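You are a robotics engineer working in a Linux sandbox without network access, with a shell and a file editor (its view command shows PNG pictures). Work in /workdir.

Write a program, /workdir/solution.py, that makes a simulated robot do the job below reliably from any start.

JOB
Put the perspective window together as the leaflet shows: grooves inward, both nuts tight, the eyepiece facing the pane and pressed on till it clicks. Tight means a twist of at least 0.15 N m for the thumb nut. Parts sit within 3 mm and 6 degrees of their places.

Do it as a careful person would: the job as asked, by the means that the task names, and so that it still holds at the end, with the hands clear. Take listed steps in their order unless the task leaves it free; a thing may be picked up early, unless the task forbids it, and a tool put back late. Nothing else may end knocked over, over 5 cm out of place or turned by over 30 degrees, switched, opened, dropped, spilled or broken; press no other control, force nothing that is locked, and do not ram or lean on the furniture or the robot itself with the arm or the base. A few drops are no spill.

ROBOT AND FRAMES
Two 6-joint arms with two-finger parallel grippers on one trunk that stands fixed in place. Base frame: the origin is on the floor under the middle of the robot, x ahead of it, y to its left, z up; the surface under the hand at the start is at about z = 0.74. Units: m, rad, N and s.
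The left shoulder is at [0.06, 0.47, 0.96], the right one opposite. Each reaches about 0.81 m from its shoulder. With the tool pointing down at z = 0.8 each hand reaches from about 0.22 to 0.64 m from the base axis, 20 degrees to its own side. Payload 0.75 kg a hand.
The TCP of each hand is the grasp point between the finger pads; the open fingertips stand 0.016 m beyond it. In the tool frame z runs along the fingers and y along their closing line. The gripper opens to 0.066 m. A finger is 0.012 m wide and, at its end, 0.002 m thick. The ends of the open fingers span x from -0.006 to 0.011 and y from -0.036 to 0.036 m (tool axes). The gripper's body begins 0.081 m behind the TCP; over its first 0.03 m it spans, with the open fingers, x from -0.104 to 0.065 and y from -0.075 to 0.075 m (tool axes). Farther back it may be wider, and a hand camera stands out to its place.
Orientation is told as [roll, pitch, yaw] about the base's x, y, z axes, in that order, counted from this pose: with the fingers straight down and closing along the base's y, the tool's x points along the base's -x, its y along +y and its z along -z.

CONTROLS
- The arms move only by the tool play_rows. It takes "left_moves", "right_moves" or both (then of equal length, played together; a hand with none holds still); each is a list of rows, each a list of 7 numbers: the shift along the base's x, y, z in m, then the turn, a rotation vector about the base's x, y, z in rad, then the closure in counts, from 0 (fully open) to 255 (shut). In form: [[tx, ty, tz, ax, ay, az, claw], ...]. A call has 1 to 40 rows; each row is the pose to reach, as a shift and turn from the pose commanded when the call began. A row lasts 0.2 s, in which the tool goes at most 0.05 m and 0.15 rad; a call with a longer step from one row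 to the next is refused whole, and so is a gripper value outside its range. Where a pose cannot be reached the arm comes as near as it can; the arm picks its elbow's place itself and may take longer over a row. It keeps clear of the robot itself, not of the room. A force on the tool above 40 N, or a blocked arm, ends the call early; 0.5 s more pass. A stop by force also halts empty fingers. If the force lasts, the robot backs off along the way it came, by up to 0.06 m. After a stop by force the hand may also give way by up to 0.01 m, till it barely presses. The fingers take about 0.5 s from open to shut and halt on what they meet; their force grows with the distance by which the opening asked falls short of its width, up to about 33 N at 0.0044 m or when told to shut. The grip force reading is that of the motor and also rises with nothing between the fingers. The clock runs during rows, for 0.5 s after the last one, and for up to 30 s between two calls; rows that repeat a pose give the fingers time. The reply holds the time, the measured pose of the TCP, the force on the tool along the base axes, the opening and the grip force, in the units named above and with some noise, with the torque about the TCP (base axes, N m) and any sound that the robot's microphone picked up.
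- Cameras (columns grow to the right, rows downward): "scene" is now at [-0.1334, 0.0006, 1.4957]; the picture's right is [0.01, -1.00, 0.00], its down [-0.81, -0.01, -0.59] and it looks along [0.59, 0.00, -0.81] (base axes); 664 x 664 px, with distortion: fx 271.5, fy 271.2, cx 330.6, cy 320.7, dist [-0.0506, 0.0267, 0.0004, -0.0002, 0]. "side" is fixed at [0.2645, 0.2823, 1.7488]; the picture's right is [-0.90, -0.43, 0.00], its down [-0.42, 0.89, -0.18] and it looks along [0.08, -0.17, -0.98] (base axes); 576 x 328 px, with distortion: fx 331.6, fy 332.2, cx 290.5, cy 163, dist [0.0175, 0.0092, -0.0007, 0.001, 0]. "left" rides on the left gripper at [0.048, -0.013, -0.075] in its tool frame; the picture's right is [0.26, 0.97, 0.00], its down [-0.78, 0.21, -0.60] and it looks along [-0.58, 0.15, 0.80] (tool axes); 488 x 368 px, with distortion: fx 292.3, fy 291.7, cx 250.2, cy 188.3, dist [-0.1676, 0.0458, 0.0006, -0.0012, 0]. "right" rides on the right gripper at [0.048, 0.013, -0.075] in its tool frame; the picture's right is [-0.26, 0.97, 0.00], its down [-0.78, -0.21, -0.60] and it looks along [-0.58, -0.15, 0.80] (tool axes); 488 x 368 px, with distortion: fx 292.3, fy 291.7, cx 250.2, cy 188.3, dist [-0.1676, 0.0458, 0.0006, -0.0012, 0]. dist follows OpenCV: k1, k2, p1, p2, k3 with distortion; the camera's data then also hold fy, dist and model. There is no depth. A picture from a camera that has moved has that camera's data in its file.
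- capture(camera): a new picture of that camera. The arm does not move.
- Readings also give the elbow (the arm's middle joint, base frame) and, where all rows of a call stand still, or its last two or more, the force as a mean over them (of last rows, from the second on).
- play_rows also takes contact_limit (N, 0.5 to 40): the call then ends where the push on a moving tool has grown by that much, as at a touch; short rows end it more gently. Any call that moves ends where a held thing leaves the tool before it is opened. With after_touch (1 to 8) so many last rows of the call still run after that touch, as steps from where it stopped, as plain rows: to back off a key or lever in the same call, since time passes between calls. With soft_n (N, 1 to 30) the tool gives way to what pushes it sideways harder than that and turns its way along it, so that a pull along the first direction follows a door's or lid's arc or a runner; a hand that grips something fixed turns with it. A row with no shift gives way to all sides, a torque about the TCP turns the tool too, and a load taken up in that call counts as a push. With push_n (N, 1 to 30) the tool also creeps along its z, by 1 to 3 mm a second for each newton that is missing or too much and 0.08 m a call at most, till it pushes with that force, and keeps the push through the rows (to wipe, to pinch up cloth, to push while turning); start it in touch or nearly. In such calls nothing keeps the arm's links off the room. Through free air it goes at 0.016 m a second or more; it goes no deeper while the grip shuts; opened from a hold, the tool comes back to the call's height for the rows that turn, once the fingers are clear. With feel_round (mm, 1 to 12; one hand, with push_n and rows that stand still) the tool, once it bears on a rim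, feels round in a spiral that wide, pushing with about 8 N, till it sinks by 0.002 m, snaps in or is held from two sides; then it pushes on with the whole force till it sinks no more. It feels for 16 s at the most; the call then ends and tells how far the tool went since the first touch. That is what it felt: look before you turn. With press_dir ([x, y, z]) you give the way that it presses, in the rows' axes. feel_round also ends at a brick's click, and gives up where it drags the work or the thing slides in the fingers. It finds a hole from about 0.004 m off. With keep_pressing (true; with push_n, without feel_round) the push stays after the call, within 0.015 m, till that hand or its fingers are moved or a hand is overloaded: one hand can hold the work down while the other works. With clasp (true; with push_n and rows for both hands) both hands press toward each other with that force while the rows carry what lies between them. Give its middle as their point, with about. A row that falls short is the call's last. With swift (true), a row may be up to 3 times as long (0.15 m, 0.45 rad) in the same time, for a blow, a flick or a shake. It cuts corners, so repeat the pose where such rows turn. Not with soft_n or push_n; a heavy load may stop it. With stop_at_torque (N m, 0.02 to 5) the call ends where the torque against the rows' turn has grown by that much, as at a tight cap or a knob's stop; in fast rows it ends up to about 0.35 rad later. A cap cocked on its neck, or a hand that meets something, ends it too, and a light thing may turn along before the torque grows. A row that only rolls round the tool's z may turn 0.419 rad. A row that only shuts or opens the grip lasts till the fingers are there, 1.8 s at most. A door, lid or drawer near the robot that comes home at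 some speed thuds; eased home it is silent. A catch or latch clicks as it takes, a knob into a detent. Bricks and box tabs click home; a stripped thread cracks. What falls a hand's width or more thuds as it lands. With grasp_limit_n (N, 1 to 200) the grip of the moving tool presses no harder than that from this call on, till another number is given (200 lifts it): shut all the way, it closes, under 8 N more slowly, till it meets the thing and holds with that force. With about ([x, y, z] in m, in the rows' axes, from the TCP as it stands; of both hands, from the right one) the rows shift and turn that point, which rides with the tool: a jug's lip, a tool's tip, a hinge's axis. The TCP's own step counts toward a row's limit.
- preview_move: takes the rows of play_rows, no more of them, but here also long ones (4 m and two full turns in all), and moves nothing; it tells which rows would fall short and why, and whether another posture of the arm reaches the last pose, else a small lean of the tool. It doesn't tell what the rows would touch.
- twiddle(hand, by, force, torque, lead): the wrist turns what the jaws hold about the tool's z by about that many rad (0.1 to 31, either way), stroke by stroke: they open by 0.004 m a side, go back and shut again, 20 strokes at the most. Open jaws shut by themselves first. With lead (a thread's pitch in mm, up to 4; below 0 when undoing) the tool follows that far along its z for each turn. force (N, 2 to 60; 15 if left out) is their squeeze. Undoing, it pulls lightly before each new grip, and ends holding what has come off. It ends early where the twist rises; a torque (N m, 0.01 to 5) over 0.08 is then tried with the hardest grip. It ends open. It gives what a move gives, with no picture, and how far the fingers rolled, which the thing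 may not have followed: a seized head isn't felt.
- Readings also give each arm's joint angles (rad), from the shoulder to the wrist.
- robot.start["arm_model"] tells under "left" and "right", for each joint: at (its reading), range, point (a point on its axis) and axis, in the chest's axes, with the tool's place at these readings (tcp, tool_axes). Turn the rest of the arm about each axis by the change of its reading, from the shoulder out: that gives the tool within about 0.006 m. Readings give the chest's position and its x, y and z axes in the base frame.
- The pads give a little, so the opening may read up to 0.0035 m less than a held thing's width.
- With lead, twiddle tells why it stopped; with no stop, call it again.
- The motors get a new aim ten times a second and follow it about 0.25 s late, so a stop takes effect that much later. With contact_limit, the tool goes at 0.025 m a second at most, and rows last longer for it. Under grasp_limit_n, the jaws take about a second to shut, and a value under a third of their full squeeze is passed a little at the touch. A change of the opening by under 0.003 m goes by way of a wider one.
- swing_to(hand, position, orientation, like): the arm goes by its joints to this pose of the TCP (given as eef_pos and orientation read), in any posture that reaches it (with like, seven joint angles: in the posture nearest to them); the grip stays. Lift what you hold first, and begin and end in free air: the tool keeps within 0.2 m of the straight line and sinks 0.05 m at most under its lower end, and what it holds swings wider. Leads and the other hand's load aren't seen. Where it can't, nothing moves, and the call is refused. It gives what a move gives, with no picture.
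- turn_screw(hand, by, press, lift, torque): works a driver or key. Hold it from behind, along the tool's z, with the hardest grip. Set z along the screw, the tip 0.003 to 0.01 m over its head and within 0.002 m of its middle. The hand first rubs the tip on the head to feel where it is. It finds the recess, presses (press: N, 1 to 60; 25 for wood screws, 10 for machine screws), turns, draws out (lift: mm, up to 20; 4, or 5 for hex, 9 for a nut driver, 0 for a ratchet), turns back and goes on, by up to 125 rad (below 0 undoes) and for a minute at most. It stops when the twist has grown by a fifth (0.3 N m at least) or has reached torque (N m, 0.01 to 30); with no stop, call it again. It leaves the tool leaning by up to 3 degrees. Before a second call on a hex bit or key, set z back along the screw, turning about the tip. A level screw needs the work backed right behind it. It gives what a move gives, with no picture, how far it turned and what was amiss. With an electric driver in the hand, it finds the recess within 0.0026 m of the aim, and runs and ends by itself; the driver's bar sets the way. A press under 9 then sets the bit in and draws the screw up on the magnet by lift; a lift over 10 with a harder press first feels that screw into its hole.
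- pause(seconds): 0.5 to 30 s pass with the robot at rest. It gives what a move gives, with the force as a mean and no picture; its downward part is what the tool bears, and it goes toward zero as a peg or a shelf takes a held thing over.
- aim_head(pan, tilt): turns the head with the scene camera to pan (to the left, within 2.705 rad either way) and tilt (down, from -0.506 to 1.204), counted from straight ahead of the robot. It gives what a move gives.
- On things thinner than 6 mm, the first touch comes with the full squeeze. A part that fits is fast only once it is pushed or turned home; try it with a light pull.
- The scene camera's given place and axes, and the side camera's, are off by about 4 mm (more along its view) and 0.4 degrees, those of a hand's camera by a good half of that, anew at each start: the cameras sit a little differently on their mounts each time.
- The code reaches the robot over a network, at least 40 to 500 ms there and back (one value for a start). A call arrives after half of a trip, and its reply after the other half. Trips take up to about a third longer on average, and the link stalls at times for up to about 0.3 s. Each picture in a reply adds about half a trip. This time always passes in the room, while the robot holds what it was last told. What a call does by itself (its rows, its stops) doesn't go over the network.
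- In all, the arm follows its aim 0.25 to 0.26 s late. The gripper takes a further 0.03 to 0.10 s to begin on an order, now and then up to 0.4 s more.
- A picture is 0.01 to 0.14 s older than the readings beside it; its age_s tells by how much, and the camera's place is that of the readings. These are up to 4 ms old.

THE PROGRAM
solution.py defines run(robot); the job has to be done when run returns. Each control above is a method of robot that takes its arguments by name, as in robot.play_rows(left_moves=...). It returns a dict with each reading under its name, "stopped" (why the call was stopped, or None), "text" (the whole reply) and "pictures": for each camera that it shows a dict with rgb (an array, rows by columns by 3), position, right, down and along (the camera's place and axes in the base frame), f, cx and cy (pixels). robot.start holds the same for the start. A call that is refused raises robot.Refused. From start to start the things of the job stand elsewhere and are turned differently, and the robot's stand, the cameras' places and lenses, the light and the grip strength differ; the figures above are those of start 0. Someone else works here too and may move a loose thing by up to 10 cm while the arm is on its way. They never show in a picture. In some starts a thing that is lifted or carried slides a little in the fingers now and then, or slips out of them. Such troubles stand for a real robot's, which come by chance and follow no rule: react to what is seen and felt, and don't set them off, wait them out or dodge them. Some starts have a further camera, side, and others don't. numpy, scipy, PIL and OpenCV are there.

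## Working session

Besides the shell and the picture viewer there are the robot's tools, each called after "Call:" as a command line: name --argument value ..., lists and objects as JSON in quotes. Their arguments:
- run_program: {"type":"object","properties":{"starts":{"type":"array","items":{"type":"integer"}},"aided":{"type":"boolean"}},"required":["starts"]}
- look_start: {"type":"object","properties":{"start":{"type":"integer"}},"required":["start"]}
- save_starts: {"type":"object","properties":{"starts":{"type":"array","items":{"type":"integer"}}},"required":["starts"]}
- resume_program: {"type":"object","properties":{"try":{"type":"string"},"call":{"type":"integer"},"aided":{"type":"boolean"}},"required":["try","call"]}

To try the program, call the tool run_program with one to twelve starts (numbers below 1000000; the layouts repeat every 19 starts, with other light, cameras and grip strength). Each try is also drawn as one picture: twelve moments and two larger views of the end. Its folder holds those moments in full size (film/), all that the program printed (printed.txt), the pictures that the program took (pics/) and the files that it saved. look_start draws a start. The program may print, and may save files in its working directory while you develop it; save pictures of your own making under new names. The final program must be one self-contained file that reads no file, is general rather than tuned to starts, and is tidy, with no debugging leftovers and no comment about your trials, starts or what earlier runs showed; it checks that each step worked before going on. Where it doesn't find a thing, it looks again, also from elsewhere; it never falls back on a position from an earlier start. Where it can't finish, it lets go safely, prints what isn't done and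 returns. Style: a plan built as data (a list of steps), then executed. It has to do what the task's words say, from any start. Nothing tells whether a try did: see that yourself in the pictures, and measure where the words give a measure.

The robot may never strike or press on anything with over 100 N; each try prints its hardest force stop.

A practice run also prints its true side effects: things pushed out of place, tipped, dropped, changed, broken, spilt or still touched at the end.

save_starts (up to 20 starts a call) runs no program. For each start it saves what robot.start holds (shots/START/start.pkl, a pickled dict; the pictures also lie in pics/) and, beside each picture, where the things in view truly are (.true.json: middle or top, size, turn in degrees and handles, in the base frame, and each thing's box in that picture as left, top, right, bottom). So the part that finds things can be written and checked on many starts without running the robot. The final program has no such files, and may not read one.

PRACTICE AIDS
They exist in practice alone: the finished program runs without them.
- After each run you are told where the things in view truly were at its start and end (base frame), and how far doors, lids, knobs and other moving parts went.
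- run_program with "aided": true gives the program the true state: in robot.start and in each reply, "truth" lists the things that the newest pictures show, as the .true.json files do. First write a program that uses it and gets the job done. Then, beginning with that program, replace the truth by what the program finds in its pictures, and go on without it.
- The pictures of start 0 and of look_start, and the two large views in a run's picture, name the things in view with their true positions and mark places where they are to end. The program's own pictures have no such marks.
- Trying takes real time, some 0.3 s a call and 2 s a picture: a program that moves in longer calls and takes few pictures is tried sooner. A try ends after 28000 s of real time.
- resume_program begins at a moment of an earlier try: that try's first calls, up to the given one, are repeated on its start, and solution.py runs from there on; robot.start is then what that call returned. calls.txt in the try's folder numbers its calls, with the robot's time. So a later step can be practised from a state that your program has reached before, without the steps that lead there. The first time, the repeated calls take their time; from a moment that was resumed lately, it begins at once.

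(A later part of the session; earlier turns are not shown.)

```bash
cd /workdir && cat src/12_layout.py src/13_plan.py
```

```text
# ---------------------------------------------------------------- making room and bringing things within reach

BASE_HALF = np.array([0.105, 0.078])
TIP = 0.016 * UP  # the fingertips, in the tool's frame
SQUEEZE = 5.0


def slide(start, ends, shares):
    """Poses of the base (share, end) on its straight way over the table."""
    shares = np.reshape(shares, (-1, 1))
    x, y = (start[i, 3] + shares * (ends[..., i, 3] - start[i, 3]) for i in (0, 1))
    return flat(x, y, TABLE, yaw_of(start) + shares * wrap(yaw_of(ends) - yaw_of(start)))


def base_gaps(bases, points):
    """Distance of each point from the base's outline, for each pose of the base."""
    local = (points[:, :2] - bases[..., None, :2, 3]) @ bases[..., :2, :2]
    return norm((abs(local) - BASE_HALF).clip(0))


def footprint(world, name):
    points = apply(world.where(name), world.things[name].shape.skin(0.02))
    return np.unique(points[:, :2].round(2), axis=0)


def strangers(job):
    """What stands on the table apart from the base."""
    return [t for t in job.world.known() if job.world.root(t.name) != 'base' and t.parent not in SIDES]


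def movable(job):
    """The small parts that a hand could take out of the way."""
    return [t for t in strangers(job) if t.kind in PORTABLE and min(taking_costs(job, t.name, side).min() for side in SIDES) < 3]


def work_costs(job, bases):
    """How hard the remaining steps are with the base at each pose."""
    total = np.zeros(len(bases))
    for seat in sorted(set(SEATS) - set(job.fitted), key=lambda seat: SEATS[seat][0] != 'nut'):
        kind, some, options = SEATS[seat][0], total < 6, []
        for side in SIDES:
            taking = np.min([taking_costs(job, name, side) for name in loose_parts(job, kind)], 0)
            taking = np.minimum(taking, 0.5) if kind in PORTABLE else taking
            if kind == 'nut':
                options.append(turning_costs(seat, side, bases[some]) + taking.min())
            elif np.isfinite(taking).any():
                options.append((seating_costs(seat, side, bases[some]) + taking).min((1, 2)))
        total[some] += np.min(options, 0) if options else np.inf
    return total


def overhang(job, bases):
    return -inset(job.table, apply_each(bases, grid((-1, 2, 2), (-1, 2, 2), (0, 1)) * [*BASE_HALF, 0])).min(-1)


def choose_stand(job):
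    """Where the base should stand, or None if it stands well enough."""
    world, now = job.world, job.world.where('base')
    x, y, yaw = grid((0.3, 0.54, 0.02), (-0.2, 0.21, 0.025), (0, 6.2, np.pi / 12)).T
    bases = flat(x, y, TABLE, yaw)
    swing = abs(wrap(yaw - yaw_of(now)))
    costs = 0.7 + 3 * norm(bases[:, :2, 3] - now[:2, 3]) + 0.3 * swing + 0.4 * (swing > 1.3)
    costs += np.where(overhang(job, bases) > 0.012, np.inf, 20 * (overhang(job, bases) + 0.02).clip(0))
    small = movable(job)
    for thing in strangers(job):
        some, points = np.isfinite(costs), footprint(world, thing.name)
        gaps = base_gaps(slide(now, bases[some], np.linspace(0.15, 1, 6)), points).min((0, 2))
        if thing in small:
            costs[some] += 0.5 * (gaps < 0.035)
        else:
            least = min(0.02, base_gaps(now, points).min() - 0.003)
            costs[some] += np.where(gaps < least, np.inf, 20 * (0.04 - gaps).clip(0))
    some = np.isfinite(costs)
    bases = np.concatenate([[now], bases[some]])
    costs = np.r_[200 * max(overhang(job, now) - 0.018, 0), costs[some]]
    costs += work_costs(job, np.concatenate([[now], pose((0.008, 0, 0)) @ bases[1:]]))
    if not np.isfinite(costs.min()):
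        raise Trouble('there is no place for the base from which the parts are within reach')
    print('stand', costs[0], costs.min(), bases[costs.argmin()][:2, 3] * 1000, np.degrees(yaw_of(bases[costs.argmin()])))  # dev
    return bases[costs.argmin()] if costs.argmin() else None


@dataclass
class Pinch:
    """How the shut fingers of one hand bear on an edge of the base."""
    side: str
    line: np.ndarray  # a frame on the base, whose y axis runs out through both fingertips
    reach: float  # where on that axis the edge is
    swivel: float
    lean: float

    def tools(self, bases, gap):
        tools = bases @ self.line @ pose((0, self.reach + np.sign(self.reach) * gap, 0.011))
        tools[..., :3, :3] = tool_axes(bearing(tools[..., :3, 3] - SHOULDER[self.side]) + self.swivel, self.lean)
        return tools @ pose(-TIP)


def choose_pinch(job, goal):
    """How two hands can slide the base toward a goal: the pose reached and the two pinches."""
    world, now, options = job.world, job.world.where('base'), []
    others = world.obstacles(['base'] + [t.name for t in movable(job)])

    def cost(pinch, way):
        tools = pinch.tools(way, 0.01)
        gap = hand_gaps(tools, 0, others, TABLE - 0.01).min()
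        if gap < 0.003 or hand_gaps(tools[:1], 0, [(SHAPES['base'], now)], 0) < -0.003:
            return np.inf
        return reach_costs(pinch.side, tools, (0, 0.05)).max() + abs(pinch.lean - 0.35) + 0.3 * abs(pinch.swivel) + 40 * max(0.01 - gap, 0)

    for share, k, offset in itertools.product((1, 0.8, 0.6, 0.45, 0.3), range(4), (0, 0.55, -0.55)):
        way, line = slide(now, goal, np.linspace(0, share, 5))[:, 0], turned(4)[k] @ pose((offset * BASE_HALF[k % 2], 0, 0))
        slant = 1 - (way @ line)[:, 1, 1].min()
        total = 3 * (1 - share) + slant + 0.4 * abs(offset)
        if slant < 0.7 and total < min([option[0] for option in options], default=np.inf):
            pinches = [min((Pinch(side, line, sign * BASE_HALF[1 - k % 2], swivel, lean) for swivel in (0, 0.6, -0.6)
                            for lean in (0.15, 0.35, 0.55, 0.75)), key=lambda pinch: cost(pinch, way))
                       for side, sign in zip(SIDES, (1, -1))]
            left, right = (solve(pinch.side, pinch.tools(way[::2], 0)) for pinch in pinches)
            if all(world.clearance('left', a, 0, obstacles=(), other=[b]) > -0.005 for a, b in zip(left, right)):
                options.append((total + sum(cost(pinch, way) for pinch in pinches), way[-1], pinches))
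    if not np.isfinite(min([option[0] for option in options], default=np.inf)):
        raise Trouble('the hands cannot get at the base to move it')
    return min(options, key=lambda option: option[0])[1:]


def slide_base(job, end, pinches):
    """Pinches the base between the shut fingers of both hands and slides it over the table."""
    world, line, forces = job.world, pinches[0].line, dict.fromkeys(SIDES, FREE)

    def both(legs):
        """Leads both hands through legs of (pose of the base, gap, squeeze, rows)."""
        moves = {}
        for p in pinches:
            arm = job.arms[p.side]
            own = [(p.tools(m, gap), -np.sign(p.reach) * squeeze * (m @ line)[:3, 1], rows) for m, gap, squeeze, rows in legs]
            aims = arm.lead(own, TIP, forces[p.side])
            moves[p.side + '_moves'], forces[p.side] = arm.rows(aims + aims[-1:]), own[-1][1]
        if job.call('play_rows', **moves)['stopped']:
            raise Trouble('the hands were stopped at the base')

    def felt():
        """Where the base is by the fingertips, and by how much they are too close for holding it."""
        left, right = (apply(job.arms[side].tool, TIP) for side in SIDES)
        middle = flat(*(left + right)[:2] / 2, TABLE, bearing(left - right) - np.pi / 2)
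        return middle @ inv(line), 2 * pinches[0].reach - norm(left - right)

    for p in pinches:
        job.arms[p.side].travel(raised(p.tools(world.where('base'), 0.012), 0.05))
    if not [side for side in SIDES if 'base' in job.look(side)] and 'base' not in job.look('scene'):
        raise Trouble('the base is not recognised from above')
    now = world.where('base')
    for p in pinches:
        job.arms[p.side].grip(255)
        job.arms[p.side].glide(raised(p.tools(now, 0.01), 0.003))
        job.arms[p.side].settle(p.tools(now, 0.01), 0.003, tries=2)
        if job.arms[p.side].tool[2, 3] > p.tools(now, 0.01)[2, 3] + 0.007:
            raise Trouble('the fingers do not get down beside the base')
    world.loosen('base', (0.008, 0.008, 0, 0, 0, 0.08))
    both([(now, 0.002, 0, 4), (now, 0, SQUEEZE, 8)])
    for _ in range(4):
        now, short = felt()
        miss = between(now, end)
        print('   felt', now[:2, 3] * 1000, round(np.degrees(yaw_of(now))), miss[[0, 1, 5]] * 1000, round(short * 1000, 1), np.array([apply(a.tool, TIP)[2] for a in job.arms.values()]) * 1000, job.reply['left_force'], job.reply['right_force'])  # dev
        far = norm(miss[:2]) + 0.1 * abs(miss[5])
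        if far < 0.007 or short > 0.012:
            break
        # The base trails behind the hands, so they aim a little beyond.
        shares = np.arange(0.007, far + 0.014, 0.007)[:20] / far
        both([(m, 0, SQUEEZE, 1) for m in slide(now, end, shares)[:, 0]])
    now = felt()[0]
    world.put('base', None, now, (0.008, 0.008, 0.0002, 0.002, 0.002, 0.08))
    both([(now, 0, 0, 6), (now, 0.012, 0, 3), (raised(now, 0.05), 0.015, 0, 5)])
    for side in SIDES:
        job.park(side)
    if 'base' not in job.look('scene', overview=True) or world.missing():
        job.survey()


def free_spots(job, name, bases, avoid=()):
    """Spots on the table that are clear of everything but a part itself, and the room round each."""
    spots = grid((0.2, 0.62, 0.025), (-0.5, 0.51, 0.025), (TABLE, 1))
    others = np.vstack([*avoid, *(footprint(job.world, t.name) for t in strangers(job) if t.name != name)])
    room = np.minimum(cdist(spots[:, :2], others).min(1), base_gaps(bases, spots).min(0))
    free = (room > 0.05) & (inset(job.table, spots) > 0.035)
    return spots[free], room[free]


def move_part(job, name, seats, bases, avoid=()):
    """Sets a small part down where it is out of the way of the base and easy to take to one of the seats."""
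    world, kind = job.world, job.world.things[name].kind
    spots, room = free_spots(job, name, bases, avoid)
    places = flat(spots[:, :1], spots[:, 1:2], TABLE, np.arange(0, 6.2, np.pi / 4))
    base = 0.5 * norm(spots - world.where(name)[:3, 3]) + 8 * (0.09 - room).clip(0)
    taking = {side: taking_costs(job, name, side) for side in SIDES}
    later = {side: np.min([seating_costs(seat, side, bases[-1]).min(0) for seat in seats], 0) for side in SIDES}
    reach = {side: 0.5 * reach_costs(side, places[:, :, None] @ HANDLING[kind].holds, (0, hover_height(kind))) for side in SIDES}
    onward = np.min([reach[side] + np.minimum(later[side], 1.5 + later[side].min()) for side in SIDES], (0, 3)).clip(0, 6)
    costs = np.array([reach[side] + 2 * taking[side] + (base[:, None] + onward)[..., None] for side in SIDES])
    for k in np.argsort(costs, None)[:300]:
        s, spot, turn, hold = np.unravel_index(k, costs.shape)
        tool = places[spot, turn] @ HANDLING[kind].holds[hold]
        if np.isfinite(costs.flat[k]) and neighbour_costs(world, name, tool[None])[0] < 0.5:
            print('move', name, SIDES[s], places[spot, turn][:2, 3] * 1000, costs.flat[k], onward[spot, turn])  # dev
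            pick(job, name, SIDES[s], HANDLING[kind].holds[hold])
            return set_down(job, name, places[spot, turn])
    raise Trouble('there is no way to move the %s' % name)


def examine(job, name):
    """A close look at a part from the nearer hand; what only seemed to be that part is dismissed."""
    world, thing = job.world, job.world.things[name]
    for side in sorted(SIDES, key=lambda side: norm(world.where(name)[:3, 3] - SHOULDER[side])):
        job.park(MATE[side])
        seen = job.inspect(side, name, side, (0, 0, HANDLING[thing.kind].height), closely=True)
        if name in seen or thing.parent in seen:
            return
    if thing.vague:
        job.dismissed.append(apply(world.where(name), thing.core))
    world.lose(name)
    raise Trouble('the %s is not recognised from close by' % name)


def stand_base(job):
    """Brings the base to where the hands can do the remaining steps."""
    world = job.world
    for _ in range(8):
        goal = choose_stand(job)
        if goal is None:
            return
        end, pinches = choose_pinch(job, goal)
        way = slide(world.where('base'), goal, np.linspace(0, 1, 10))[:, 0]
        tips = np.concatenate([p.tools(slide(way[0], end, np.linspace(0, 1, 8))[:, 0], gap) for p in pinches for gap in (0, 0.02)])
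        for thing in movable(job):
            m = world.where(thing.name)
            if base_gaps(way[1:], m[None, :3, 3]).min() < 0.04 or hand_gaps(tips, 0, [(thing.shape, m)], 0).min() < 0.015:
                examine(job, thing.name)
                seats = [seat for seat in SEATS if SEATS[seat][0] == thing.kind and seat not in job.fitted]
                move_part(job, thing.name, seats, way, apply_each(tips, np.outer((0.016, -0.04), UP))[..., :2])
        for side in SIDES:
            job.park(side)
        slide_base(job, end, pinches)
    raise Trouble('the base does not get to where it is needed')


# ---------------------------------------------------------------- the steps

def best_carry(job, name, seat):
    """The easiest way to take a part to a seat: cost, hand and hold."""
    world, kind = job.world, SEATS[seat][0]
    costs = np.array([taking_costs(job, name, side) + seating_costs(seat, side, world.where('base')).min(0) for side in SIDES])
    side, hold = np.unravel_index((costs + job.whim(costs.shape)).argmin(), costs.shape)
    return costs.min(), SIDES[side], HANDLING[kind].holds[hold]


def fetch(job, seat):
    """Gets a part for the seat into a hand, by way of the table if it has to."""
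    world, kind = job.world, SEATS[seat][0]
    for name in loose_parts(job, kind):
        if world.things[name].parent in SIDES:
            return name
    if not work_costs(job, world.where('base')[None])[0] < 4:
        stand_base(job)
    name = min(loose_parts(job, kind), key=lambda name: (min(best_carry(job, name, seat)[0], 9), norm(world.where(name)[:2, 3])))
    for fair in (1.8, 3.0, np.inf):
        examine(job, name)
        cost, side, hold = best_carry(job, name, seat)
        print('carry', name, side, round(cost, 2), hold[:3, 2])  # dev
        if cost < (fair if kind in PORTABLE else np.inf):
            pick(job, name, side, hold)
            return name
        if kind not in PORTABLE:
            break
        move_part(job, name, [seat], world.where('base')[None])
    raise Trouble('the %s cannot be taken to its place' % name)


def fit(job, seat):
    kind, place = SEATS[seat]
    if seat not in job.fitted:
        name, how = fetch(job, seat), HANDLING[kind]
        ways = [Fitting(job, name, seat, home, corner) for home in place @ turned(how.turns) for corner in how.corners]
        min(ways, key=lambda way: way.effort() + job.whim()).put_in()


def clear_hands(job):
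    for side in SIDES:
        job.park(side)


def draw_back(job):
    """Lifts the hands straight off whatever they are at; fingers that hold no part let go first."""
    world = job.world
    for side, arm in job.arms.items():
        for thing in world.carried(side):
            if not holding(arm, thing.kind):
                world.lose(thing.name)
        arm.relax()
        load = world.carried(side)
        if not load and arm.tool[2, 3] < TABLE + 0.2 and arm.width > 0.002:
            arm.grip(claw_for(arm.width + 0.012))
        height = TABLE + 0.2 - min([arm.tool[2, 3]] + [world.where(t.name)[2, 3] for t in load])
        if height > 0:
            arm.play([arm.aim_for(arm.lifted(arm.joints, h)) for h in np.arange(0.01, height + 0.01, 0.01)])
        world.loosen(side, 0.4 * JOINT_ERROR)


def recover(job):
    """Draws the hands back from whatever went wrong and finds what has gone missing."""
    draw_back(job)
    for thing in job.world.known():
        if thing.parent is None:
            job.world.loosen(thing.name, (0.003, 0.003, 0, 0, 0, 0.02))
    job.survey()


def let_go(job):
    """Sets down what is still in a hand, on a free spot of the table, and takes the hands away."""
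    world = job.world
    draw_back(job)
    for side in SIDES:
        for thing in world.carried(side):
            spots, room = free_spots(job, thing.name, world.where('base')[None])
            places = flat(spots[:, :1], spots[:, 1:2], TABLE, yaw_of(turned(8)))
            tools = places @ inv(world.where(thing.name)) @ world.where(side)
            costs = reach_costs(side, tools, (0, 0.05)) - 30 * room.clip(0, 0.12)[:, None]
            set_down(job, thing.name, places.reshape(-1, 4, 4)[costs.argmin()])
    clear_hands(job)


@dataclass(frozen=True)
class Step:
    title: str
    action: callable
    seat: str = None


PLAN = [Step('find the parts', Job.survey),
        Step('set the base within reach', stand_base),
        Step('stand the first upright in the base', fit, 'first upright'),
        Step('stand the second upright in the base', fit, 'second upright'),
        Step('slide the pane down the grooves', fit, 'pane'),
        Step('lay the rail over the studs', fit, 'rail'),
        Step('start the first nut', fit, 'first nut'),
        Step('tighten the first nut', tighten, 'first nut'),
        Step('start the second nut', fit, 'second nut'),
        Step('tighten the second nut', tighten, 'second nut'),
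        Step('stand the post in the base', fit, 'post'),
        Step('press the eyepiece on', fit, 'eyepiece'),
        Step('take the hands away', clear_hands)]
ATTEMPTS = 7


def pending(job):
    """The steps still to do; a step whose part has left its seat is among them again."""
    job.done = {step for step in job.done if step.seat is None or step.seat in job.fitted}
    return [step for step in PLAN if step not in job.done]


def attempt(job, step):
    job.setbacks = job.failures[step]
    try:
        if job.upset:
            recover(job)
        job.upset = False
        if step == pending(job)[0]:
            step.action(job, *[step.seat] if step.seat else [])
            job.done.add(step)
    except (Trouble, job.robot.Refused) as trouble:
        print('%s: %s' % (step.title, trouble))
        job.upset = True
        job.failures[step] += 1


def run(robot):
    job = Job(robot)
    while pending(job) and job.failures[pending(job)[0]] < ATTEMPTS:
        attempt(job, pending(job)[0])
    if not pending(job):
        print('The perspective window is put together.')
        return
    print('Not done: %s.' % '; '.join(step.title for step in pending(job)))
    try:
        let_go(job)
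    except (Trouble, robot.Refused) as trouble:
        print('The hands are not clear: %s' % trouble)
```

```bash
cd /workdir && cat src/09_job.py src/04_parts.py
```

```text
THINGS = ('leaflet', 'base', 'upright holder', 'pane holder', 'rail rest', 'rail', 'upright 1', 'upright 2', 'pane',
          'nut 1', 'nut 2', 'post', 'eyepiece')
KIT = {'upright 1': ('upright holder', flat(0, 0, 0.008, -np.pi / 2)), 'pane': ('pane holder', flat(0, 0, 0.006)),
       'upright 2': ('upright holder', flat(-0.055, 0, 0.008, -np.pi / 2)), 'rail': ('rail rest', flat(0, 0, 0.014))}
GUESSES = {'base': turned(2), 'upright': turned(4), 'post': turned(6, np.pi / 2), 'eyepiece': turned(10, np.pi)}
CREEP = (0.0015, 0.0001, 0.0015, 0.002, 0.025, 0.002)
SLIDE = (0.005, 0.0005, 0.012, 0.015, 0.1, 0.01)
SHOVE = (0.012, 0.012, 0, 0, 0, 0.1)
LOOKOUTS = [(spot, turn) for turn in (0.0, 0.8, -0.8) for spot in
            ((0.52, 0.36), (0.52, 0.08), (0.32, 0.15), (0.33, 0.45), (0.56, -0.12), (0.34, -0.1), (0.5, -0.4))]
PARKED = {'left': (0.3, 0.42, 1.08), 'right': (0.3, -0.42, 1.08)}


class Job:
    def __init__(self, robot):
        self.robot, self.world = robot, World(THINGS)
        self.arms = {side: Arm(self, side) for side in SIDES}
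        self.shaken, self.table, self.dismissed = set(), None, []
        self.fitted, self.proud = {}, {}  # for each filled seat its part, and how far that still has to go down
        self.done, self.failures, self.upset = set(), Counter(), False
        self.chance, self.setbacks, self.clicks = np.random.default_rng(0), 0, 0
        for name, (holder, m) in KIT.items():
            self.world.put(name, holder, m, (0.001, 0.001, 0.0003, 0.008, 0.008, 0.015))
        self.note(robot.start)
        self.lens_bias, self.views = {}, {side: View(side, robot.start['pictures'][side]) for side in SIDES}
        for side in SIDES:
            tool, given = forward(side, self.world.readings[side]), self.views[side].given
            self.world.mounts[side] = pose(LENS[side], tool[:3, :3].T @ given[:3, :3])
            self.lens_bias[side] = given[:3, 3] - apply(tool, LENS[side])
        for arm in self.arms.values():
            arm.relax()

    def whim(self, shape=None):
        """Chance costs that grow with the failures of a step, so that it is not tried the same way each time."""
        return self.chance.random(shape) * 0.3 * self.setbacks

    def note(self, reply):
        self.reply = reply
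        for side in SIDES:
            axes = Rotation.from_euler('xyz', reply[side + '_orientation']).as_matrix() @ FINGERS_DOWN
            self.read(side, pose(reply[side + '_eef_pos'], axes))
            self.world.widths[side] = reply[side + '_width']

    def read(self, side, tool):
        q = solve(side, tool)
        moved = abs(q - self.world.readings.get(side, q))
        self.world.loosen(side, np.sqrt(np.maximum(moved, moved[:5].max())) * JOINT_DRIFT)
        self.world.readings[side] = q

    def call(self, control, **arguments):
        reply = getattr(self.robot, control)(**arguments)
        self.note(reply)
        self.clicks += 'snap' in str(reply.get('heard'))
        for arm in self.arms.values():
            arm.adrift |= bool(reply['stopped'])
        self.shaken |= {side for side in SIDES if side + '_moves' in arguments or arguments.get('hand') == side}
        return reply

    def picture(self, camera):
        return self.take_in(camera, self.robot.capture(camera=camera)['pictures'][camera])

    def take_in(self, camera, picture):
        view = View(camera, picture)
        if camera in SIDES:
            self.read(camera, pose(-self.lens_bias[camera]) @ view.given @ inv(self.world.mounts[camera]))
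        self.world.new_picture()
        return view

    def follow(self, view, thing, share=1.0, closely=False):
        """Matches a thing against a picture and takes that in. A close look also tries its other turns."""
        world, turns = self.world, GUESSES.get(thing.kind, turned(1))[:None if closely else 1]
        if thing.vague and not closely:
            return None
        if closely and thing.parent is None:
            world.loosen(thing.name, (0.002, 0.002, 0, 0, 0, 0.1 if len(turns) > 4 else 0.01))
        tried = [(world.match(view, thing.name, turn), turn, 0.03 * (k == 0)) for k, turn in enumerate(turns)]
        found, turn, _ = max(tried, key=lambda t: merit(t[0]) + t[2] if t[0] else -1)
        if found and found['spread'] > 5 and thing.parent not in SIDES and (share < 0.55 or found['fit'] < 0.5):
            return None
        if found and thing.parent in SIDES and (found['fit'] < 0.65 or not thing.small):
            found = self.widely(view, thing, found, world.where(thing.parent), SLIDE, 0.72 if thing.small else 0.6)
        elif found and thing.parent is None and not thing.vague and found['fit'] < 0.65 and share > 0.55:
            if found['count'] > 0.55 * len(view.outline(thing.shape, found['pose'], ())[0]):
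                found = self.widely(view, thing, found, world.where(thing.name), SHOVE, 0.7, turn)
        if not recognised(found) or found['surprise'] > 14 and thing.name in self.fitted.values():
            return None
        thing.vague = False
        world.turn(thing.name, turn)
        world.accept(view, thing.name, found)
        return found

    def widely(self, view, thing, found, about, sigma, least, turn=np.eye(4)):
        """A thing may have slid or been shoved; the match that allows for it is taken where it is clearly better."""
        world, cov = self.world, self.world.cov.copy()
        world.unsettle(thing.name, about, sigma)
        moved = world.match(view, thing.name, turn)
        if recognised(moved) and moved['fit'] > max(found['fit'] + 0.08, least):
            print('   MOVED', thing.name, between(inv(world.eye(view)[0]) @ world.where(thing.name) @ turn, moved['pose']) * 1000, round(found['fit'], 2), round(moved['fit'], 2))  # dev
            return moved
        world.cov = cov
        return found

    def chart(self, view):
        chart = Chart(view, self.world.eye(view)[0])
        for side in SIDES:
            balls, own = hand_balls(self.world.widths[side]), side == view.camera
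            points = balls[:, None, :3] + balls[:, None, 3:] * np.vstack([np.eye(3), -np.eye(3)])
            parts = np.where(balls[:, 2] < -0.07, 0, np.sign(balls[:, 1]))
            for part in (1, -1) if own else (1, -1, 0):
                chart.cover(apply(self.world.where(side), points[parts == part].reshape(-1, 3)), 0.003 if own else 0.02)
            elbow, wrist, tool, _ = chain(side, self.arms[side].joints)
            for a, b in () if own else ((SHOULDER[side], elbow), (elbow, wrist), (wrist, apply(tool, -0.12 * UP))):
                chart.cover(np.linspace(a, b, 8), 0.06)
        return chart

    def gone(self, chart, thing):
        """Whether the bare table shows where a thing should be."""
        world = self.world
        if thing.parent in SIDES or thing.kind in ('pane', 'leaflet'):
            return False
        m, jac = world.relative(world.eye(chart.view), world.frame(thing.name))
        blur = np.sqrt(np.trace((jac @ world.cov @ jac.T)[:3, :3]) / 2) + norm(m[:3, 3]) / chart.view.focal[0]
        return chart.bare(apply(world.where(thing.name), thing.core)) > 0.15 + 3 * blur / np.median(np.ptp(thing.core, axis=0))

    def find(self, chart, name):
        """Searches a picture for a missing thing with what rides on it."""
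        world, view, thing = self.world, chart.view, self.world.things[name]
        group = [(t, inv(world.where(name)) @ world.where(t.name)) for t in world.things.values() if t is thing or t.parent == name]
        options, sigma = [], (0.005, 0.005, 0.0002, 0.002, 0.002, 0.06)
        for m, score in chart.search(sorted(group, key=lambda member: member[0] is not thing), self.table):
            world.put(name, None, m, sigma)
            found = world.match(view, name)
            options.append((score + (merit(found) if found else 0), m))
        world.lose(name)
        score, m = max(options, key=lambda option: option[0], default=(0, None))
        if score > (0.7 if view.camera == 'scene' else 0.95 if thing.small else 1.4):
            world.put(name, None, m, sigma)
            thing.vague = thing.kind in ('post', 'eyepiece')
            self.follow(view, thing)
        return [round(float(o[0]), 2) for o in options]  # dev

    def search(self, chart):
        world, covered = self.world, set()
        if self.table is None:
            self.table = chart.patch('table').equations
            world.put('leaflet', None, chart.leaflet(self.table), np.zeros(6))
        for points in self.dismissed:
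            chart.cover(points, 0.003)
        for name in world.unfound():
            chart.back = inv(world.eye(chart.view)[0])
            for thing in set(world.known()) - covered:
                covered.add(thing)
                for box in thing.shape.boxes:
                    chart.cover(apply(world.where(thing.name), list(itertools.product(*zip(*box)))), 0.003)
            self.find(chart, name)

    def look(self, camera, closely=None, overview=False):
        """Takes a picture, follows the known things in it and searches it for the missing ones.

        Gives the matches of those that were recognised. In an overview the large things have to be among them.
        """
        world, view = self.world, self.picture(camera)
        while self.shaken:
            side = self.shaken.pop()
            for thing in world.carried(side):
                world.unsettle(thing.name, world.where(side), CREEP)
        shares = world.in_sight(view)
        plainest = sorted(shares, key=lambda t: (t.parent in SIDES, t.parent is not None, -shares[t] ** 2 * len(t.shape.marks)))
        seen = {t.name: self.follow(view, t, shares[t], t.name == closely) for t in plainest if shares[t] > 0.1}
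        seen = {name: found for name, found in seen.items() if found}
        chart, at_work = self.chart(view), not overview and not world.missing()
        gone = [t.name for t in world.known() if chart.reliable and t.name not in seen and self.gone(chart, t)]
        if overview:
            gone += [t.name for t in shares if t.parent is None and not t.small and shares[t] > 0.7 and t.name not in seen]
        for name in {name if world.root(name) in seen else world.root(name) for name in gone}:
            self.lose(name)
        if gone and at_work:
            raise Trouble('the %s is not where it was' % gone[0])
        if chart.reliable:
            self.search(chart)
        return seen

    def lose(self, name):
        self.world.lose(name)
        self.fitted = {seat: part for seat, part in self.fitted.items() if part != name}

    def survey(self):
        """Looks over the table from the head, sets the hands' cameras by the base, and looks on till nothing is missing."""
        world = self.world
        for side in SIDES:
            self.park(side)
        self.look('scene', overview=True)
        for side in SIDES:
            if world.things['base'].found and not world.carried(side):
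                self.park(MATE[side])
                if not any('base' in self.inspect(side, 'base', side, closely=True, afresh=k > 0) for k in range(3)):
                    raise Trouble('the base is not recognised')
                self.inspect(side, 'base', side)
        for (x, y), turn in LOOKOUTS:
            if not world.missing():
                return
            side, spot = 'left' if y > 0 else 'right', np.array([x, y, TABLE])
            postures = self.viewpoints(side, spot, (0.3, 0.36), [turn])
            postures = postures[forward(side, postures)[:, 2, 3] > TABLE + 0.2]
            if len(postures):
                self.park(MATE[side])
                self.arms[side].travel(forward(side, postures[strain(postures).argmin()]), tail=(0, 0))
                self.look(side)
        if world.missing():
            raise Trouble('cannot find the ' + ' and the '.join(world.missing()))

    def park(self, side):
        if norm(self.arms[side].tool[:3, 3] - PARKED[side]) > 0.06:
            self.arms[side].travel(pose(PARKED[side], tool_axes(0.0)), tail=())

    def go(self, side, target, claw=0):
        """Travels to a pose; the other arm makes way if it has to."""
        goal = solve(side, target)
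        if self.world.clearance(side, goal, obstacles=())[0] < 0.015 or self.arms[side].route(goal, detours=0) is None:
            self.park(MATE[side])
        self.arms[side].travel(target, claw)

    def viewpoints(self, side, spot, distances=(0.15, 0.2, 0.26, 0.34), turns=np.arange(-1.5, 1.6, 0.5)):
        """Postures from which a hand's camera looks at a spot."""
        mount, toward, tools = self.world.mount(side), bearing(spot - SHOULDER[side]), []
        for turn, lean in itertools.product(turns, (-0.3, 0.0, 0.3, 0.6)):
            for axes in (tool_axes(toward + turn, lean), tool_axes(toward + turn + np.pi, -lean - 0.9)):
                ray = axes @ mount[:3, :3] @ [0, -0.2, 1]
                tools += [pose(spot - ray / norm(ray) * far - axes @ mount[:3, 3], axes) for far in distances]
        postures = solve(side, np.array(tools))
        return postures[slack(postures) > 0.03]

    def inspect(self, side, name, against, spot=(0, 0, 0), other=None, closely=False, afresh=False):
        """Looks at a spot of a thing from where that tells most about its pose against a hand or another thing."""
        world, arm = self.world, self.arms[side]
        postures = np.vstack([arm.joints, self.viewpoints(side, apply(world.where(name), spot))])
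        postures = postures[world.clearance(side, postures, other=other) > 0.025]
        if afresh:
            postures = postures[norm(postures - arm.joints) > 0.4]
        postures = postures[::1 + len(postures) // 60]
        costs = [np.sqrt(world.foresee(self.views[side], q, name, against) @ [1, 1, 0.3, 0.002, 0.002, 0.002])
                 * (1 + 0.06 * norm(q - arm.joints)) for q in postures]
        for q in postures[np.argsort(costs)[:8]]:
            there = abs(q - arm.joints).max() < 1e-6
            if there or arm.route(q) is not None:
                if not there:
                    arm.travel(forward(side, q), tail=(0, 0))
                return self.look(side, name if closely else None)
        return {}


BASE_TOP, MORTISE_X, MORTISE_Y, SIGHT_Y = 0.022, 0.076, 0.048, -0.052
TENON, UPRIGHT_TOP, STUD_TOP, STUD_X = 0.014, 0.134, 0.155, -0.003
STUD_SPREAD = MORTISE_X - STUD_X
PANE_HEIGHT, RAIL_THICK, NUT_HEIGHT, POST_TOP, PIN_TOP = 0.119, 0.010, 0.014, 0.048, 0.058


def base_shape():
    s = Shape().box(span(0.105), span(0.078), (0, BASE_TOP))
    s.rect(span(0.008), span(0.040), BASE_TOP + 0.0002, dark=-1)
    s.rect(span(0.00525), span(0.00525, SIGHT_Y), BASE_TOP, 0.0015, 1)
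    for x in span(MORTISE_X):
        s.rect(span(0.00675, x), span(0.00675, MORTISE_Y), BASE_TOP, 0.0015, 1)
    return s


def upright_shape():
    """The groove is in the face toward +x."""
    s = Shape().block(span(0.01), span(0.01), (TENON, UPRIGHT_TOP)).box(span(0.0065), span(0.0065), (0, TENON), 0.002)
    s.rect(span(0.01), span(0.01), TENON, 0.002)
    top = ((0.01, 0.004), (0.01, 0.01), (-0.01, 0.01), (-0.01, -0.01), (0.01, -0.01), (0.01, -0.004), (0.003, -0.004), (0.003, 0.004))
    s.loop([(x, y, UPRIGHT_TOP) for x, y in top], 0.0015)
    for sign in (1, -1):
        s.line((0.01, sign * 0.0023, TENON), (0.01, sign * 0.0023, UPRIGHT_TOP - 0.008), darker=(0, -sign, 0))
        for x in span(0.01):
            s.line((x, sign * 0.01, TENON), (x, sign * 0.01, UPRIGHT_TOP))
    return s.rod((STUD_X, 0, UPRIGHT_TOP), 0.0029, STUD_TOP - UPRIGHT_TOP, count=10, rims=(1,))


def pane_shape():
    s = Shape(0.006).box(span(0.0725), span(0.002), (0, PANE_HEIGHT))
    for k in range(-3, 4):
        s.bar((0.02 * k, 0, 0.001), (0.02 * k, 0, PANE_HEIGHT - 0.001), (0.0006, 0.0021, 0))
    for z in PANE_HEIGHT / 2 + 0.02 * np.arange(-2, 3):
        s.bar((-0.07, 0, z), (0.07, 0, z), (0, 0.0021, 0.0006))
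    return s


def rail_shape():
    s = Shape().box(span(0.092), span(0.01), (0, RAIL_THICK), 0.0025)
    for x in span(MORTISE_X - STUD_X):
        s.ring((x, 0, RAIL_THICK), 0.00375, count=14, dark=1)
    return s


def rest_shape():
    s = Shape().box(span(0.07), span(0.022), (0, 0.004))
    for x in span(0.05):
        s.box(span(0.005, x), span(0.022), (0.004, 0.014))
    return s


def post_shape():
    s = Shape(0.0015).box(span(0.008), span(0.008), (TENON, POST_TOP)).box(span(0.005), span(0.005), (0, TENON))
    return s.rod((0, 0, POST_TOP), 0.004, 0.009, count=16)


def eyepiece_shape():
    """The disc faces along y."""
    return Shape().rod((0, 0, 0), 0.009, 0.013, count=30).rod((0, -0.003, 0.026), 0.014, 0.006, axis=1, count=44)


def nut_shape():
    s = Shape().rod((0, 0, 0.004), 0.0125, NUT_HEIGHT - 0.004, count=44).block(span(0.006), span(0.006), (0, 0.004))
    return s.ring((0, 0, NUT_HEIGHT), 0.003, count=14, dark=1)


def leaflet_shape():
    """A board that leans back from its foot toward +y."""
    s = Shape()
    for k in range(9):
        s.block(span(0.21), (0.015 * k, 0.015 * k + 0.02), (0.03 * k, 0.03 * k + 0.03))
    return s


SHAPES = {'leaflet': leaflet_shape(), 'base': base_shape(), 'upright': upright_shape(), 'pane': pane_shape(), 'rail': rail_shape(),
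          'nut': nut_shape(), 'post': post_shape(), 'eyepiece': eyepiece_shape(), 'rail rest': rest_shape(),
          'upright holder': Shape().box(span(0.08), span(0.04), (0, 0.022)).rect(span(0.00675, 0.055), span(0.00675), 0.022, 0.0015, 1),
          'pane holder': Shape().box(span(0.085), span(0.04), (0, 0.026))}


def finger_shape(sign):
    s = Shape()
    for sections in ((((-0.0055, 0.0075), (0, 0.003), 0.0165), ((-0.021, 0.02), (0.003, 0.024), -0.036)),
                     (((-0.02, 0.023), (0.004, 0.028), -0.034), ((-0.024, 0.027), (0.007, 0.031), -0.043),
                      ((-0.024, 0.021), (0.003, 0.031), -0.072))):
        s.hull([(x, sign * y, z) for xs, ys, z in sections for x in xs for y in ys])
    return s


FINGERS = {sign: finger_shape(sign) for sign in (1, -1)}
PALM = (Shape().block(span(0.024), span(0.079), (-0.098, -0.072)).block((-0.11, -0.02), span(0.032), (-0.14, -0.088))
        .block(span(0.03), span(0.03), (-0.23, -0.098)).block((0.02, 0.06), span(0.026), (-0.096, -0.074)))
TRUNK = Shape().block((-0.3, 0.182), span(0.6), (0.78, 0.832))
for middle in span(0.47):
    TRUNK.block(span(0.085, 0.06), span(0.085, middle), (0.832, 0.93))


def hand_shapes(width, whole):
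    """What of a hand can cover things in a picture, with poses in the tool's frame."""
    return [(shape, pose((0, sign * width / 2, 0))) for sign, shape in FINGERS.items()] + [(PALM, np.eye(4))] * whole


def hand_balls(width):
    """Balls that fill a hand: rows of centre and radius in the tool's frame."""
    balls = [(x, y, -0.085, 0.017) for x in span(0.012) for y in np.linspace(-0.066, 0.066, 7)]
    balls += [(0.048, y, -0.085, 0.015) for y in span(0.013)] + [(-0.082, y, -0.11, 0.028) for y in span(0.012)]
    balls += [(-0.045, 0, -0.122, 0.03), (0, 0, -0.122, 0.032), (0, 0, -0.16, 0.036)]
    for z, half, thick in ((0.015, 0.007, 0.003), (0.007, 0.007, 0.006), (-0.002, 0.008, 0.009), (-0.014, 0.01, 0.014),
                           (-0.028, 0.013, 0.022), (-0.043, 0.014, 0.03), (-0.06, 0.011, 0.03)):
        balls += [(x, y, z, thick / 2) for x in span(half, 0.002) for y in span((width + thick) / 2)]
    return np.array(balls)
```

```bash
cd /workdir && cat src/01_geometry.py src/02_kinematics.py src/06_world.py
```

```text
"""Puts the perspective window together.

Every picture is matched against edge models of the parts. One Kalman filter holds the
poses of the parts together with each arm's joint offsets and camera mount, so the hands
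are steered by where they truly are and not by where they are read.
"""
import functools
import itertools
from collections import Counter
from dataclasses import dataclass

import cv2
import numpy as np
from scipy.spatial import ConvexHull
from scipy.spatial.distance import cdist
from scipy.spatial.transform import Rotation

TABLE = 0.74
SIDES = ('left', 'right')
MATE = {'left': 'right', 'right': 'left'}
UP = np.array([0.0, 0.0, 1.0])
FINGERS_DOWN = np.diag([-1.0, 1.0, -1.0])


class Trouble(Exception):
    """A step did not work out."""


# ---------------------------------------------------------------- poses

def rot(vector):
    return cv2.Rodrigues(np.array(vector, float))[0]


def rotvec(matrix):
    return Rotation.from_matrix(matrix[:3, :3]).as_rotvec()


def pose(place=(0, 0, 0), axes=None):
    m = np.eye(4)
    m[:3, 3] = place
    if axes is not None:
        m[:3, :3] = axes
    return m


def spin(axis, angle):
    i, j = (axis + 1) % 3, (axis + 2) % 3
    m = np.zeros(np.shape(angle) + (3, 3))
    m[..., axis, axis] = 1
    m[..., i, i] = m[..., j, j] = np.cos(angle)
    m[..., j, i] = np.sin(angle)
    m[..., i, j] = -np.sin(angle)
    return m


def flat(x, y, z, yaw=0.0):
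    """An upright pose, or a stack of them."""
    x, y, yaw = np.broadcast_arrays(x, y, yaw)
    m = np.zeros(x.shape + (4, 4))
    m[..., :3, :3], m[..., 0, 3], m[..., 1, 3], m[..., 2, 3], m[..., 3, 3] = spin(2, yaw), x, y, z, 1
    return m


def turned(count, period=2 * np.pi):
    return flat(0, 0, 0, np.arange(count) * period / count)


def inv(m):
    return pose(-m[:3, :3].T @ m[:3, 3], m[:3, :3].T)


def apply(m, points):
    return np.asarray(points) @ m[:3, :3].T + m[:3, 3]


def apply_each(poses, points):
    return points @ poses[..., :3, :3].swapaxes(-1, -2) + poses[..., None, :3, 3]


def nudge(six):
    return pose(six[:3], rot(six[3:]))


def between(a, b):
    """Shift and turn that lead from pose a to pose b, in the axes of a."""
    m = inv(a) @ b
    return np.r_[m[:3, 3], rotvec(m)]


def blend(a, b, share):
    return a @ nudge(between(a, b) * share)


def raised(m, height):
    return pose((0, 0, height)) @ m


def adjoint(m):
    axes, out = m[:3, :3], np.zeros((6, 6))
    out[:3, :3] = out[3:, 3:] = axes
    out[:3, 3:] = np.cross(m[:3, 3], axes.T).T
    return out


def yaw_of(m):
    return np.arctan2(m[..., 1, 0], m[..., 0, 0])


def bearing(way):
    return np.arctan2(way[..., 1], way[..., 0])


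def wrap(angle, period=2 * np.pi):
    return (angle + period / 2) % period - period / 2


def norm(v):
    return np.linalg.norm(v, axis=-1)


def grid(*ranges):
    return np.stack(np.meshgrid(*(np.arange(*r) for r in ranges)), -1).reshape(-1, len(ranges))


def tool_axes(yaw, lean=0.0):
    """Fingers down, leaning by `lean` toward the direction `yaw` and closing across it."""
    return spin(2, yaw) @ spin(1, -lean) @ FINGERS_DOWN


# ---------------------------------------------------------------- the arms' build

UPPER_ARM, FOREARM, HAND = 0.30585, 0.3000, 0.19975
CRANK = 0.1985
SHOULDER = {'left': np.array([0.06, 0.47, 0.96]), 'right': np.array([0.06, -0.47, 0.96])}
LENS = {'left': (0.048, -0.013, -0.075), 'right': (0.048, 0.013, -0.075)}
JOINT_LOW = np.array([-2.2, -1.5, 0.42, -2.6, 0.25, -2.95])
JOINT_HIGH = np.array([2.2, 1.15, 2.85, 2.6, 2.12, 2.95])
FLANGE = np.array([[0.0, 0, 1], [0, 1, 0], [-1, 0, 0]])
OPEN = 0.066


def chain(side, q):
    """Elbow, wrist, tool pose and the six joint axes; q may be a stack of postures."""
    q = np.asarray(q)
    waist = spin(2, q[..., 0])
    upper = waist @ spin(1, q[..., 1] + CRANK - np.pi / 2)
    fore = upper @ spin(1, q[..., 2] - CRANK)
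    rolled = fore @ spin(0, q[..., 3])
    bent = rolled @ spin(1, q[..., 4])
    elbow = SHOULDER[side] + upper[..., 0] * UPPER_ARM
    wrist = elbow + fore[..., 0] * FOREARM
    tool = np.zeros(q.shape[:-1] + (4, 4))
    tool[..., :3, :3] = bent @ spin(0, q[..., 5]) @ FLANGE
    tool[..., :3, 3] = wrist + bent[..., 0] * HAND
    tool[..., 3, 3] = 1
    axes = (waist[..., 2], waist[..., 1], waist[..., 1], fore[..., 0], rolled[..., 1], bent[..., 0])
    return elbow, wrist, tool, axes


def forward(side, q):
    return chain(side, q)[2]


def joint_twists(side, q):
    elbow, wrist, _, axes = chain(side, q)
    points = (SHOULDER[side], SHOULDER[side], elbow, wrist, wrist, wrist)
    return np.vstack([np.cross(points, axes).T, np.transpose(axes)])


def solve(side, tool):
    """The elbow-up posture for a tool pose, or for a stack of them."""
    w = tool[..., :3, 3] - tool[..., :3, 2] * HAND - SHOULDER[side]
    cos = (np.sum(w * w, -1) - UPPER_ARM ** 2 - FOREARM ** 2) / (2 * UPPER_ARM * FOREARM)
    bend = np.arccos(np.clip(cos, -1, 1))
    waist = np.arctan2(w[..., 1], w[..., 0])
    rise = (np.arctan2(w[..., 2], norm(w[..., :2]))
            + np.arctan2(FOREARM * np.sin(bend), UPPER_ARM + FOREARM * np.cos(bend)))
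    m = spin(1, rise - bend) @ spin(2, -waist) @ tool[..., :3, :3]
    roll = np.arctan2(m[..., 1, 2], -m[..., 2, 2])
    pitch = np.arccos(np.clip(m[..., 0, 2], -1, 1))
    m = spin(1, -pitch) @ spin(0, -roll) @ m
    return np.stack([waist, np.pi / 2 - rise - CRANK, bend + CRANK, roll, pitch,
                     np.arctan2(m[..., 2, 1], m[..., 1, 1])], -1)


def slack(q):
    """How far a posture is from the nearest joint limit; negative when out of reach."""
    return np.minimum(q - JOINT_LOW, JOINT_HIGH - q).min(-1)


def strain(q):
    """A cost that grows as a posture nears its limits, and is infinite beyond them."""
    gaps = np.minimum(q - JOINT_LOW, JOINT_HIGH - q)
    cost = np.sum((1 - gaps / [0.3, 0.3, 0.5, 0.3, 0.35, 0.3]).clip(0) ** 2, -1) + 0.1 * q[..., 3] ** 2 + 0.02 * q[..., 5] ** 2
    return np.where(gaps.min(-1) > 0, cost, np.inf)


# ---------------------------------------------------------------- what is known

SMALL = 0.02
JOINT_ERROR = np.array([0.018, 0.012, 0.016, 0.035, 0.04, 0.045])
JOINT_DRIFT = np.array([0.0004, 0.0006, 0.0008, 0.001, 0.001, 0.001])  # as the arm moves by one rad


class Thing:
    """A part or fixture. It rides on its parent: None (the room), a hand's name or another thing."""

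    def __init__(self, name):
        self.name, self.kind = name, name.rstrip(' 12')
        self.shape = SHAPES[self.kind]
        self.core = self.shape.core(80)
        self.small = norm(self.core[:, :2]).max() < SMALL and self.kind != 'upright'
        self.parent, self.anchor, self.found = None, np.eye(4), False
        self.vague = False  # found by its colour, with its turn still unknown


class World:
    """Kalman filter over joint offsets, camera mounts and the poses of things."""

    def __init__(self, things):
        self.things = {name: Thing(name) for name in things}
        keys = ['left', 'right', 'left lens', 'right lens', 'scene lens', 'shake', *self.things]
        self.slot = {key: slice(6 * i, 6 * i + 6) for i, key in enumerate(keys)}
        self.x, self.cov = np.zeros(6 * len(keys)), np.zeros((6 * len(keys),) * 2)
        self.readings, self.widths, self.mounts = {}, {}, {}
        for side in SIDES:
            self.forget(side, JOINT_ERROR)
            self.forget(side + ' lens', (0.0018, 0.0018, 0.003, 0.004, 0.004, 0.004))
        self.forget('scene lens', (0.004, 0.004, 0.008, 0.007, 0.007, 0.007))

    def forget(self, key, sigma):
        s = self.slot[key]
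        self.x[s] = self.cov[s, :] = self.cov[:, s] = 0
        self.loosen(key, sigma)

    def loosen(self, key, sigma):
        s = self.slot[key]
        self.cov[s, s] += np.diag(np.square(sigma))

    def unsettle(self, name, about, sigma):
        """A thing may have shifted and turned by sigma, in the axes and about the origin of a pose in the room."""
        s, lever = self.slot[name], adjoint(inv(self.where(name)) @ about)
        self.cov[s, s] += lever @ np.diag(np.square(sigma)) @ lever.T

    def offsets(self, side):
        return self.x[self.slot[side]]

    def frame(self, key):
        """Pose of a hand or thing in the room, and its twist per unit of each unknown."""
        if key is None:
            return np.eye(4), np.zeros((6, len(self.x)))
        if key in SIDES:
            q = self.readings[key] + self.offsets(key)
            jac = np.zeros((6, len(self.x)))
            jac[:, self.slot[key]] = joint_twists(key, q)
            return forward(key, q), jac
        thing = self.things[key]
        return self.extend(*self.frame(thing.parent), thing.anchor, key)

    def extend(self, m, jac, anchor, key):
        m = m @ anchor @ nudge(self.x[self.slot[key]])
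        jac[:, self.slot[key]] += adjoint(m)
        return m, jac

    def root(self, name):
        parent = self.things[name].parent
        return self.root(parent) if parent in self.things else name

    def known(self):
        return [t for t in self.things.values() if self.things[self.root(t.name)].found]

    def unfound(self):
        return [t.name for t in self.things.values() if t.parent is None and not t.found]

    def missing(self):
        """The things that are not found but needed, which an emptied holder is not."""
        laden = {t.parent for t in self.things.values()}
        return [name for name in self.unfound() if name in laden or not name.endswith(('holder', 'rest'))]

    def lose(self, name):
        self.things[name].parent, self.things[name].found = None, False

    def where(self, key):
        return self.frame(key)[0]

    def eye(self, view):
        if view.camera in SIDES:
            lens = self.extend(*self.frame(view.camera), self.mounts[view.camera], view.camera + ' lens')
        else:
            lens = self.extend(*self.frame(None), view.given, 'scene lens')
        return self.extend(*lens, np.eye(4), 'shake')

    def mount(self, side):
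        return self.mounts[side] @ nudge(self.x[self.slot[side + ' lens']])

    @staticmethod
    def relative(a, b):
        return inv(a[0]) @ b[0], adjoint(inv(b[0])) @ (b[1] - a[1])

    def doubt(self, a, b):
        """Standard deviations of b's pose relative to a, in b's axes."""
        jac = self.relative(self.frame(a), self.frame(b))[1]
        return np.sqrt(np.diag(jac @ self.cov @ jac.T))

    def put(self, name, parent, m, sigma):
        """Starts afresh with a thing at pose m on its parent."""
        thing = self.things[name]
        thing.parent, thing.anchor, thing.found = parent, m, True
        self.forget(name, sigma)

    def hand_over(self, name, parent):
        """The thing stays where it is but rides on another parent from now on."""
        m, jac = self.relative(self.frame(parent), self.frame(name))
        s, change = self.slot[name], np.eye(len(self.x))
        change[s] = jac
        self.cov = change @ self.cov @ change.T
        self.things[name].parent, self.things[name].anchor, self.x[s] = parent, m, 0

    def fuse(self, model, measured, info, pull=0.0):
        """Takes in a measured relative pose; model() gives the predicted one and its rates."""
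        before = self.x.copy()
        for _ in range(3):
            m, jac = model()
            gain = self.cov @ jac.T @ np.linalg.inv(np.eye(6) + info @ jac @ self.cov @ jac.T)
            self.x = before + gain @ (pull + info @ (between(m, measured) + jac @ (self.x - before)))
        self.cov = self.cov - gain @ info @ jac @ self.cov
        self.cov = (self.cov + self.cov.T) / 2

    def constrain(self, parent, name, m, sigma):
        """Takes in that a thing lies at m from its parent, as far as sigma says."""
        self.fuse(lambda: self.relative(self.frame(parent), self.frame(name)), m, np.diag(1 / np.square(sigma)))

    def blockers(self, view, but=None, things=True):
        back = inv(self.eye(view)[0])
        found = [(t.shape, back @ self.where(t.name), -0.0002) for t in self.known() if things and t.name != but]
        for side in SIDES:
            tool = back @ self.where(side)
            found += [(shape, tool @ m, 0.001) for shape, m in hand_shapes(self.widths[side], side != view.camera)]
        return found

    def in_sight(self, view):
        """For each known thing, the share of it that a picture shows past the hands."""
        back, hands = inv(self.eye(view)[0]), self.blockers(view, things=False)
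        return {t: view.shows(apply(back @ self.where(t.name), t.core), hands).mean() for t in self.known() if t.kind != 'leaflet'}

    def match(self, view, name, turn=np.eye(4)):
        m, jac = self.relative(self.eye(view), self.frame(name))
        jac = adjoint(inv(turn)) @ jac
        cov = jac @ self.cov @ jac.T + np.diag([1e-9] * 3 + [1e-7] * 3)
        return view.locate(self.things[name].shape, m @ turn, cov, self.blockers(view, name))

    def turn(self, name, turn):
        """Takes a thing's frame to be turned, and keeps what is known about its place."""
        thing, s, change = self.things[name], self.slot[name], np.eye(len(self.x))
        thing.anchor, self.x[s], change[s, s] = thing.anchor @ nudge(self.x[s]) @ turn, 0, adjoint(inv(turn))
        self.cov = change @ self.cov @ change.T

    def accept(self, view, name, found):
        self.fuse(lambda: self.relative(self.eye(view), self.frame(name)), found['pose'], found['info'], found['pull'])

    def foresee(self, view, q, name, against):
        """The variances of a thing's pose against another after a picture from the posture q."""
        side, now = view.camera, self.readings[view.camera]
        wanted = self.relative(self.frame(against), self.frame(name))[1]
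        self.readings[side], cov, keys = q - self.offsets(side), self.cov.copy(), {name, against} & set(self.things)
        for key in keys:
            cov[self.slot[key], self.slot[key]] += np.diag([0.002] * 3 + [0.02] * 3) ** 2
        for key in keys:
            m, jac = self.relative(self.eye(view), self.frame(key))
            points, normals = view.outline(self.things[key].shape, m, self.blockers(view, key), 3)
            if len(points) > 10:
                rows = np.einsum('ni,nij->nj', normals[:, :2], view.rates(m, points)[1])
                info = rows.T @ rows / (0.25 + len(rows) / 120)
                cov = cov - cov @ jac.T @ np.linalg.solve(np.eye(6) + info @ jac @ cov @ jac.T, info @ jac @ cov)
        self.readings[side] = now
        return np.diag(wanted @ cov @ wanted.T)

    def new_picture(self):
        self.forget('shake', (0.0002, 0.0002, 0.0003, 0.001, 0.001, 0.0007))
        for name in self.things:
            self.loosen(name, (0.0001, 0.0001, 0.00003, 0.0003, 0.0003, 0.001))

    # Room to move

    def carried(self, side):
        return [t for t in self.things.values() if t.parent == side]

    def body(self, side, postures, width, load=()):
        """Centres (posture, ball, xyz) and radii of the balls that fill an arm and its load."""
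        elbow, wrist, tool, _ = chain(side, postures)
        balls = np.vstack([hand_balls(width)] + [np.c_[points, 0 * points[:, 0]] for points in load])
        hand = apply_each(tool, balls[:, :3])
        fore = np.linspace(wrist, elbow, 7, axis=1)
        return np.hstack([hand, fore]), np.r_[balls[:, 3], np.full(7, 0.045)]

    def load(self, side):
        back = inv(self.where(side))
        return [apply(back @ self.where(t.name), t.shape.skin()) for t in self.carried(side)]

    def obstacles(self, ignore=()):
        things = [t for t in self.known() if t.name not in ignore and t.parent not in SIDES]
        return [(TRUNK, np.eye(4))] + [(t.shape, self.where(t.name)) for t in things]

    def clearance(self, side, postures, width=None, load=None, obstacles=None, other=None):
        """For each posture, the least gap between the arm with its load and anything else.

        `other` holds the postures of the other arm to keep away from; its present one if left out.
        """
        width = self.widths[side] if width is None else width
        centres, radii = self.body(side, np.reshape(postures, (-1, 6)), width, self.load(side) if load is None else load)
        gaps = centres[..., 2] - TABLE
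        low, high = centres.min((0, 1)), centres.max((0, 1))
        for shape, m in self.obstacles() if obstacles is None else obstacles:
            if norm(np.maximum(low - m[:3, 3], m[:3, 3] - high).clip(0)) < np.abs(shape.boxes).max() * 1.8 + 0.08:
                gaps = np.minimum(gaps, shape.distance(apply(inv(m), centres)))
        gaps = (gaps - radii).min(1)
        mate = MATE[side]
        for q in [self.readings[mate] + self.offsets(mate)] if other is None else other:
            theirs, sizes = self.body(mate, [q], self.widths[mate], self.load(mate))
            apart = cdist(centres.reshape(-1, 3), theirs[0]) - sizes
            gaps = np.minimum(gaps, (apart.min(1).reshape(len(centres), -1) - radii).min(1) - 0.02)
        return gaps
```

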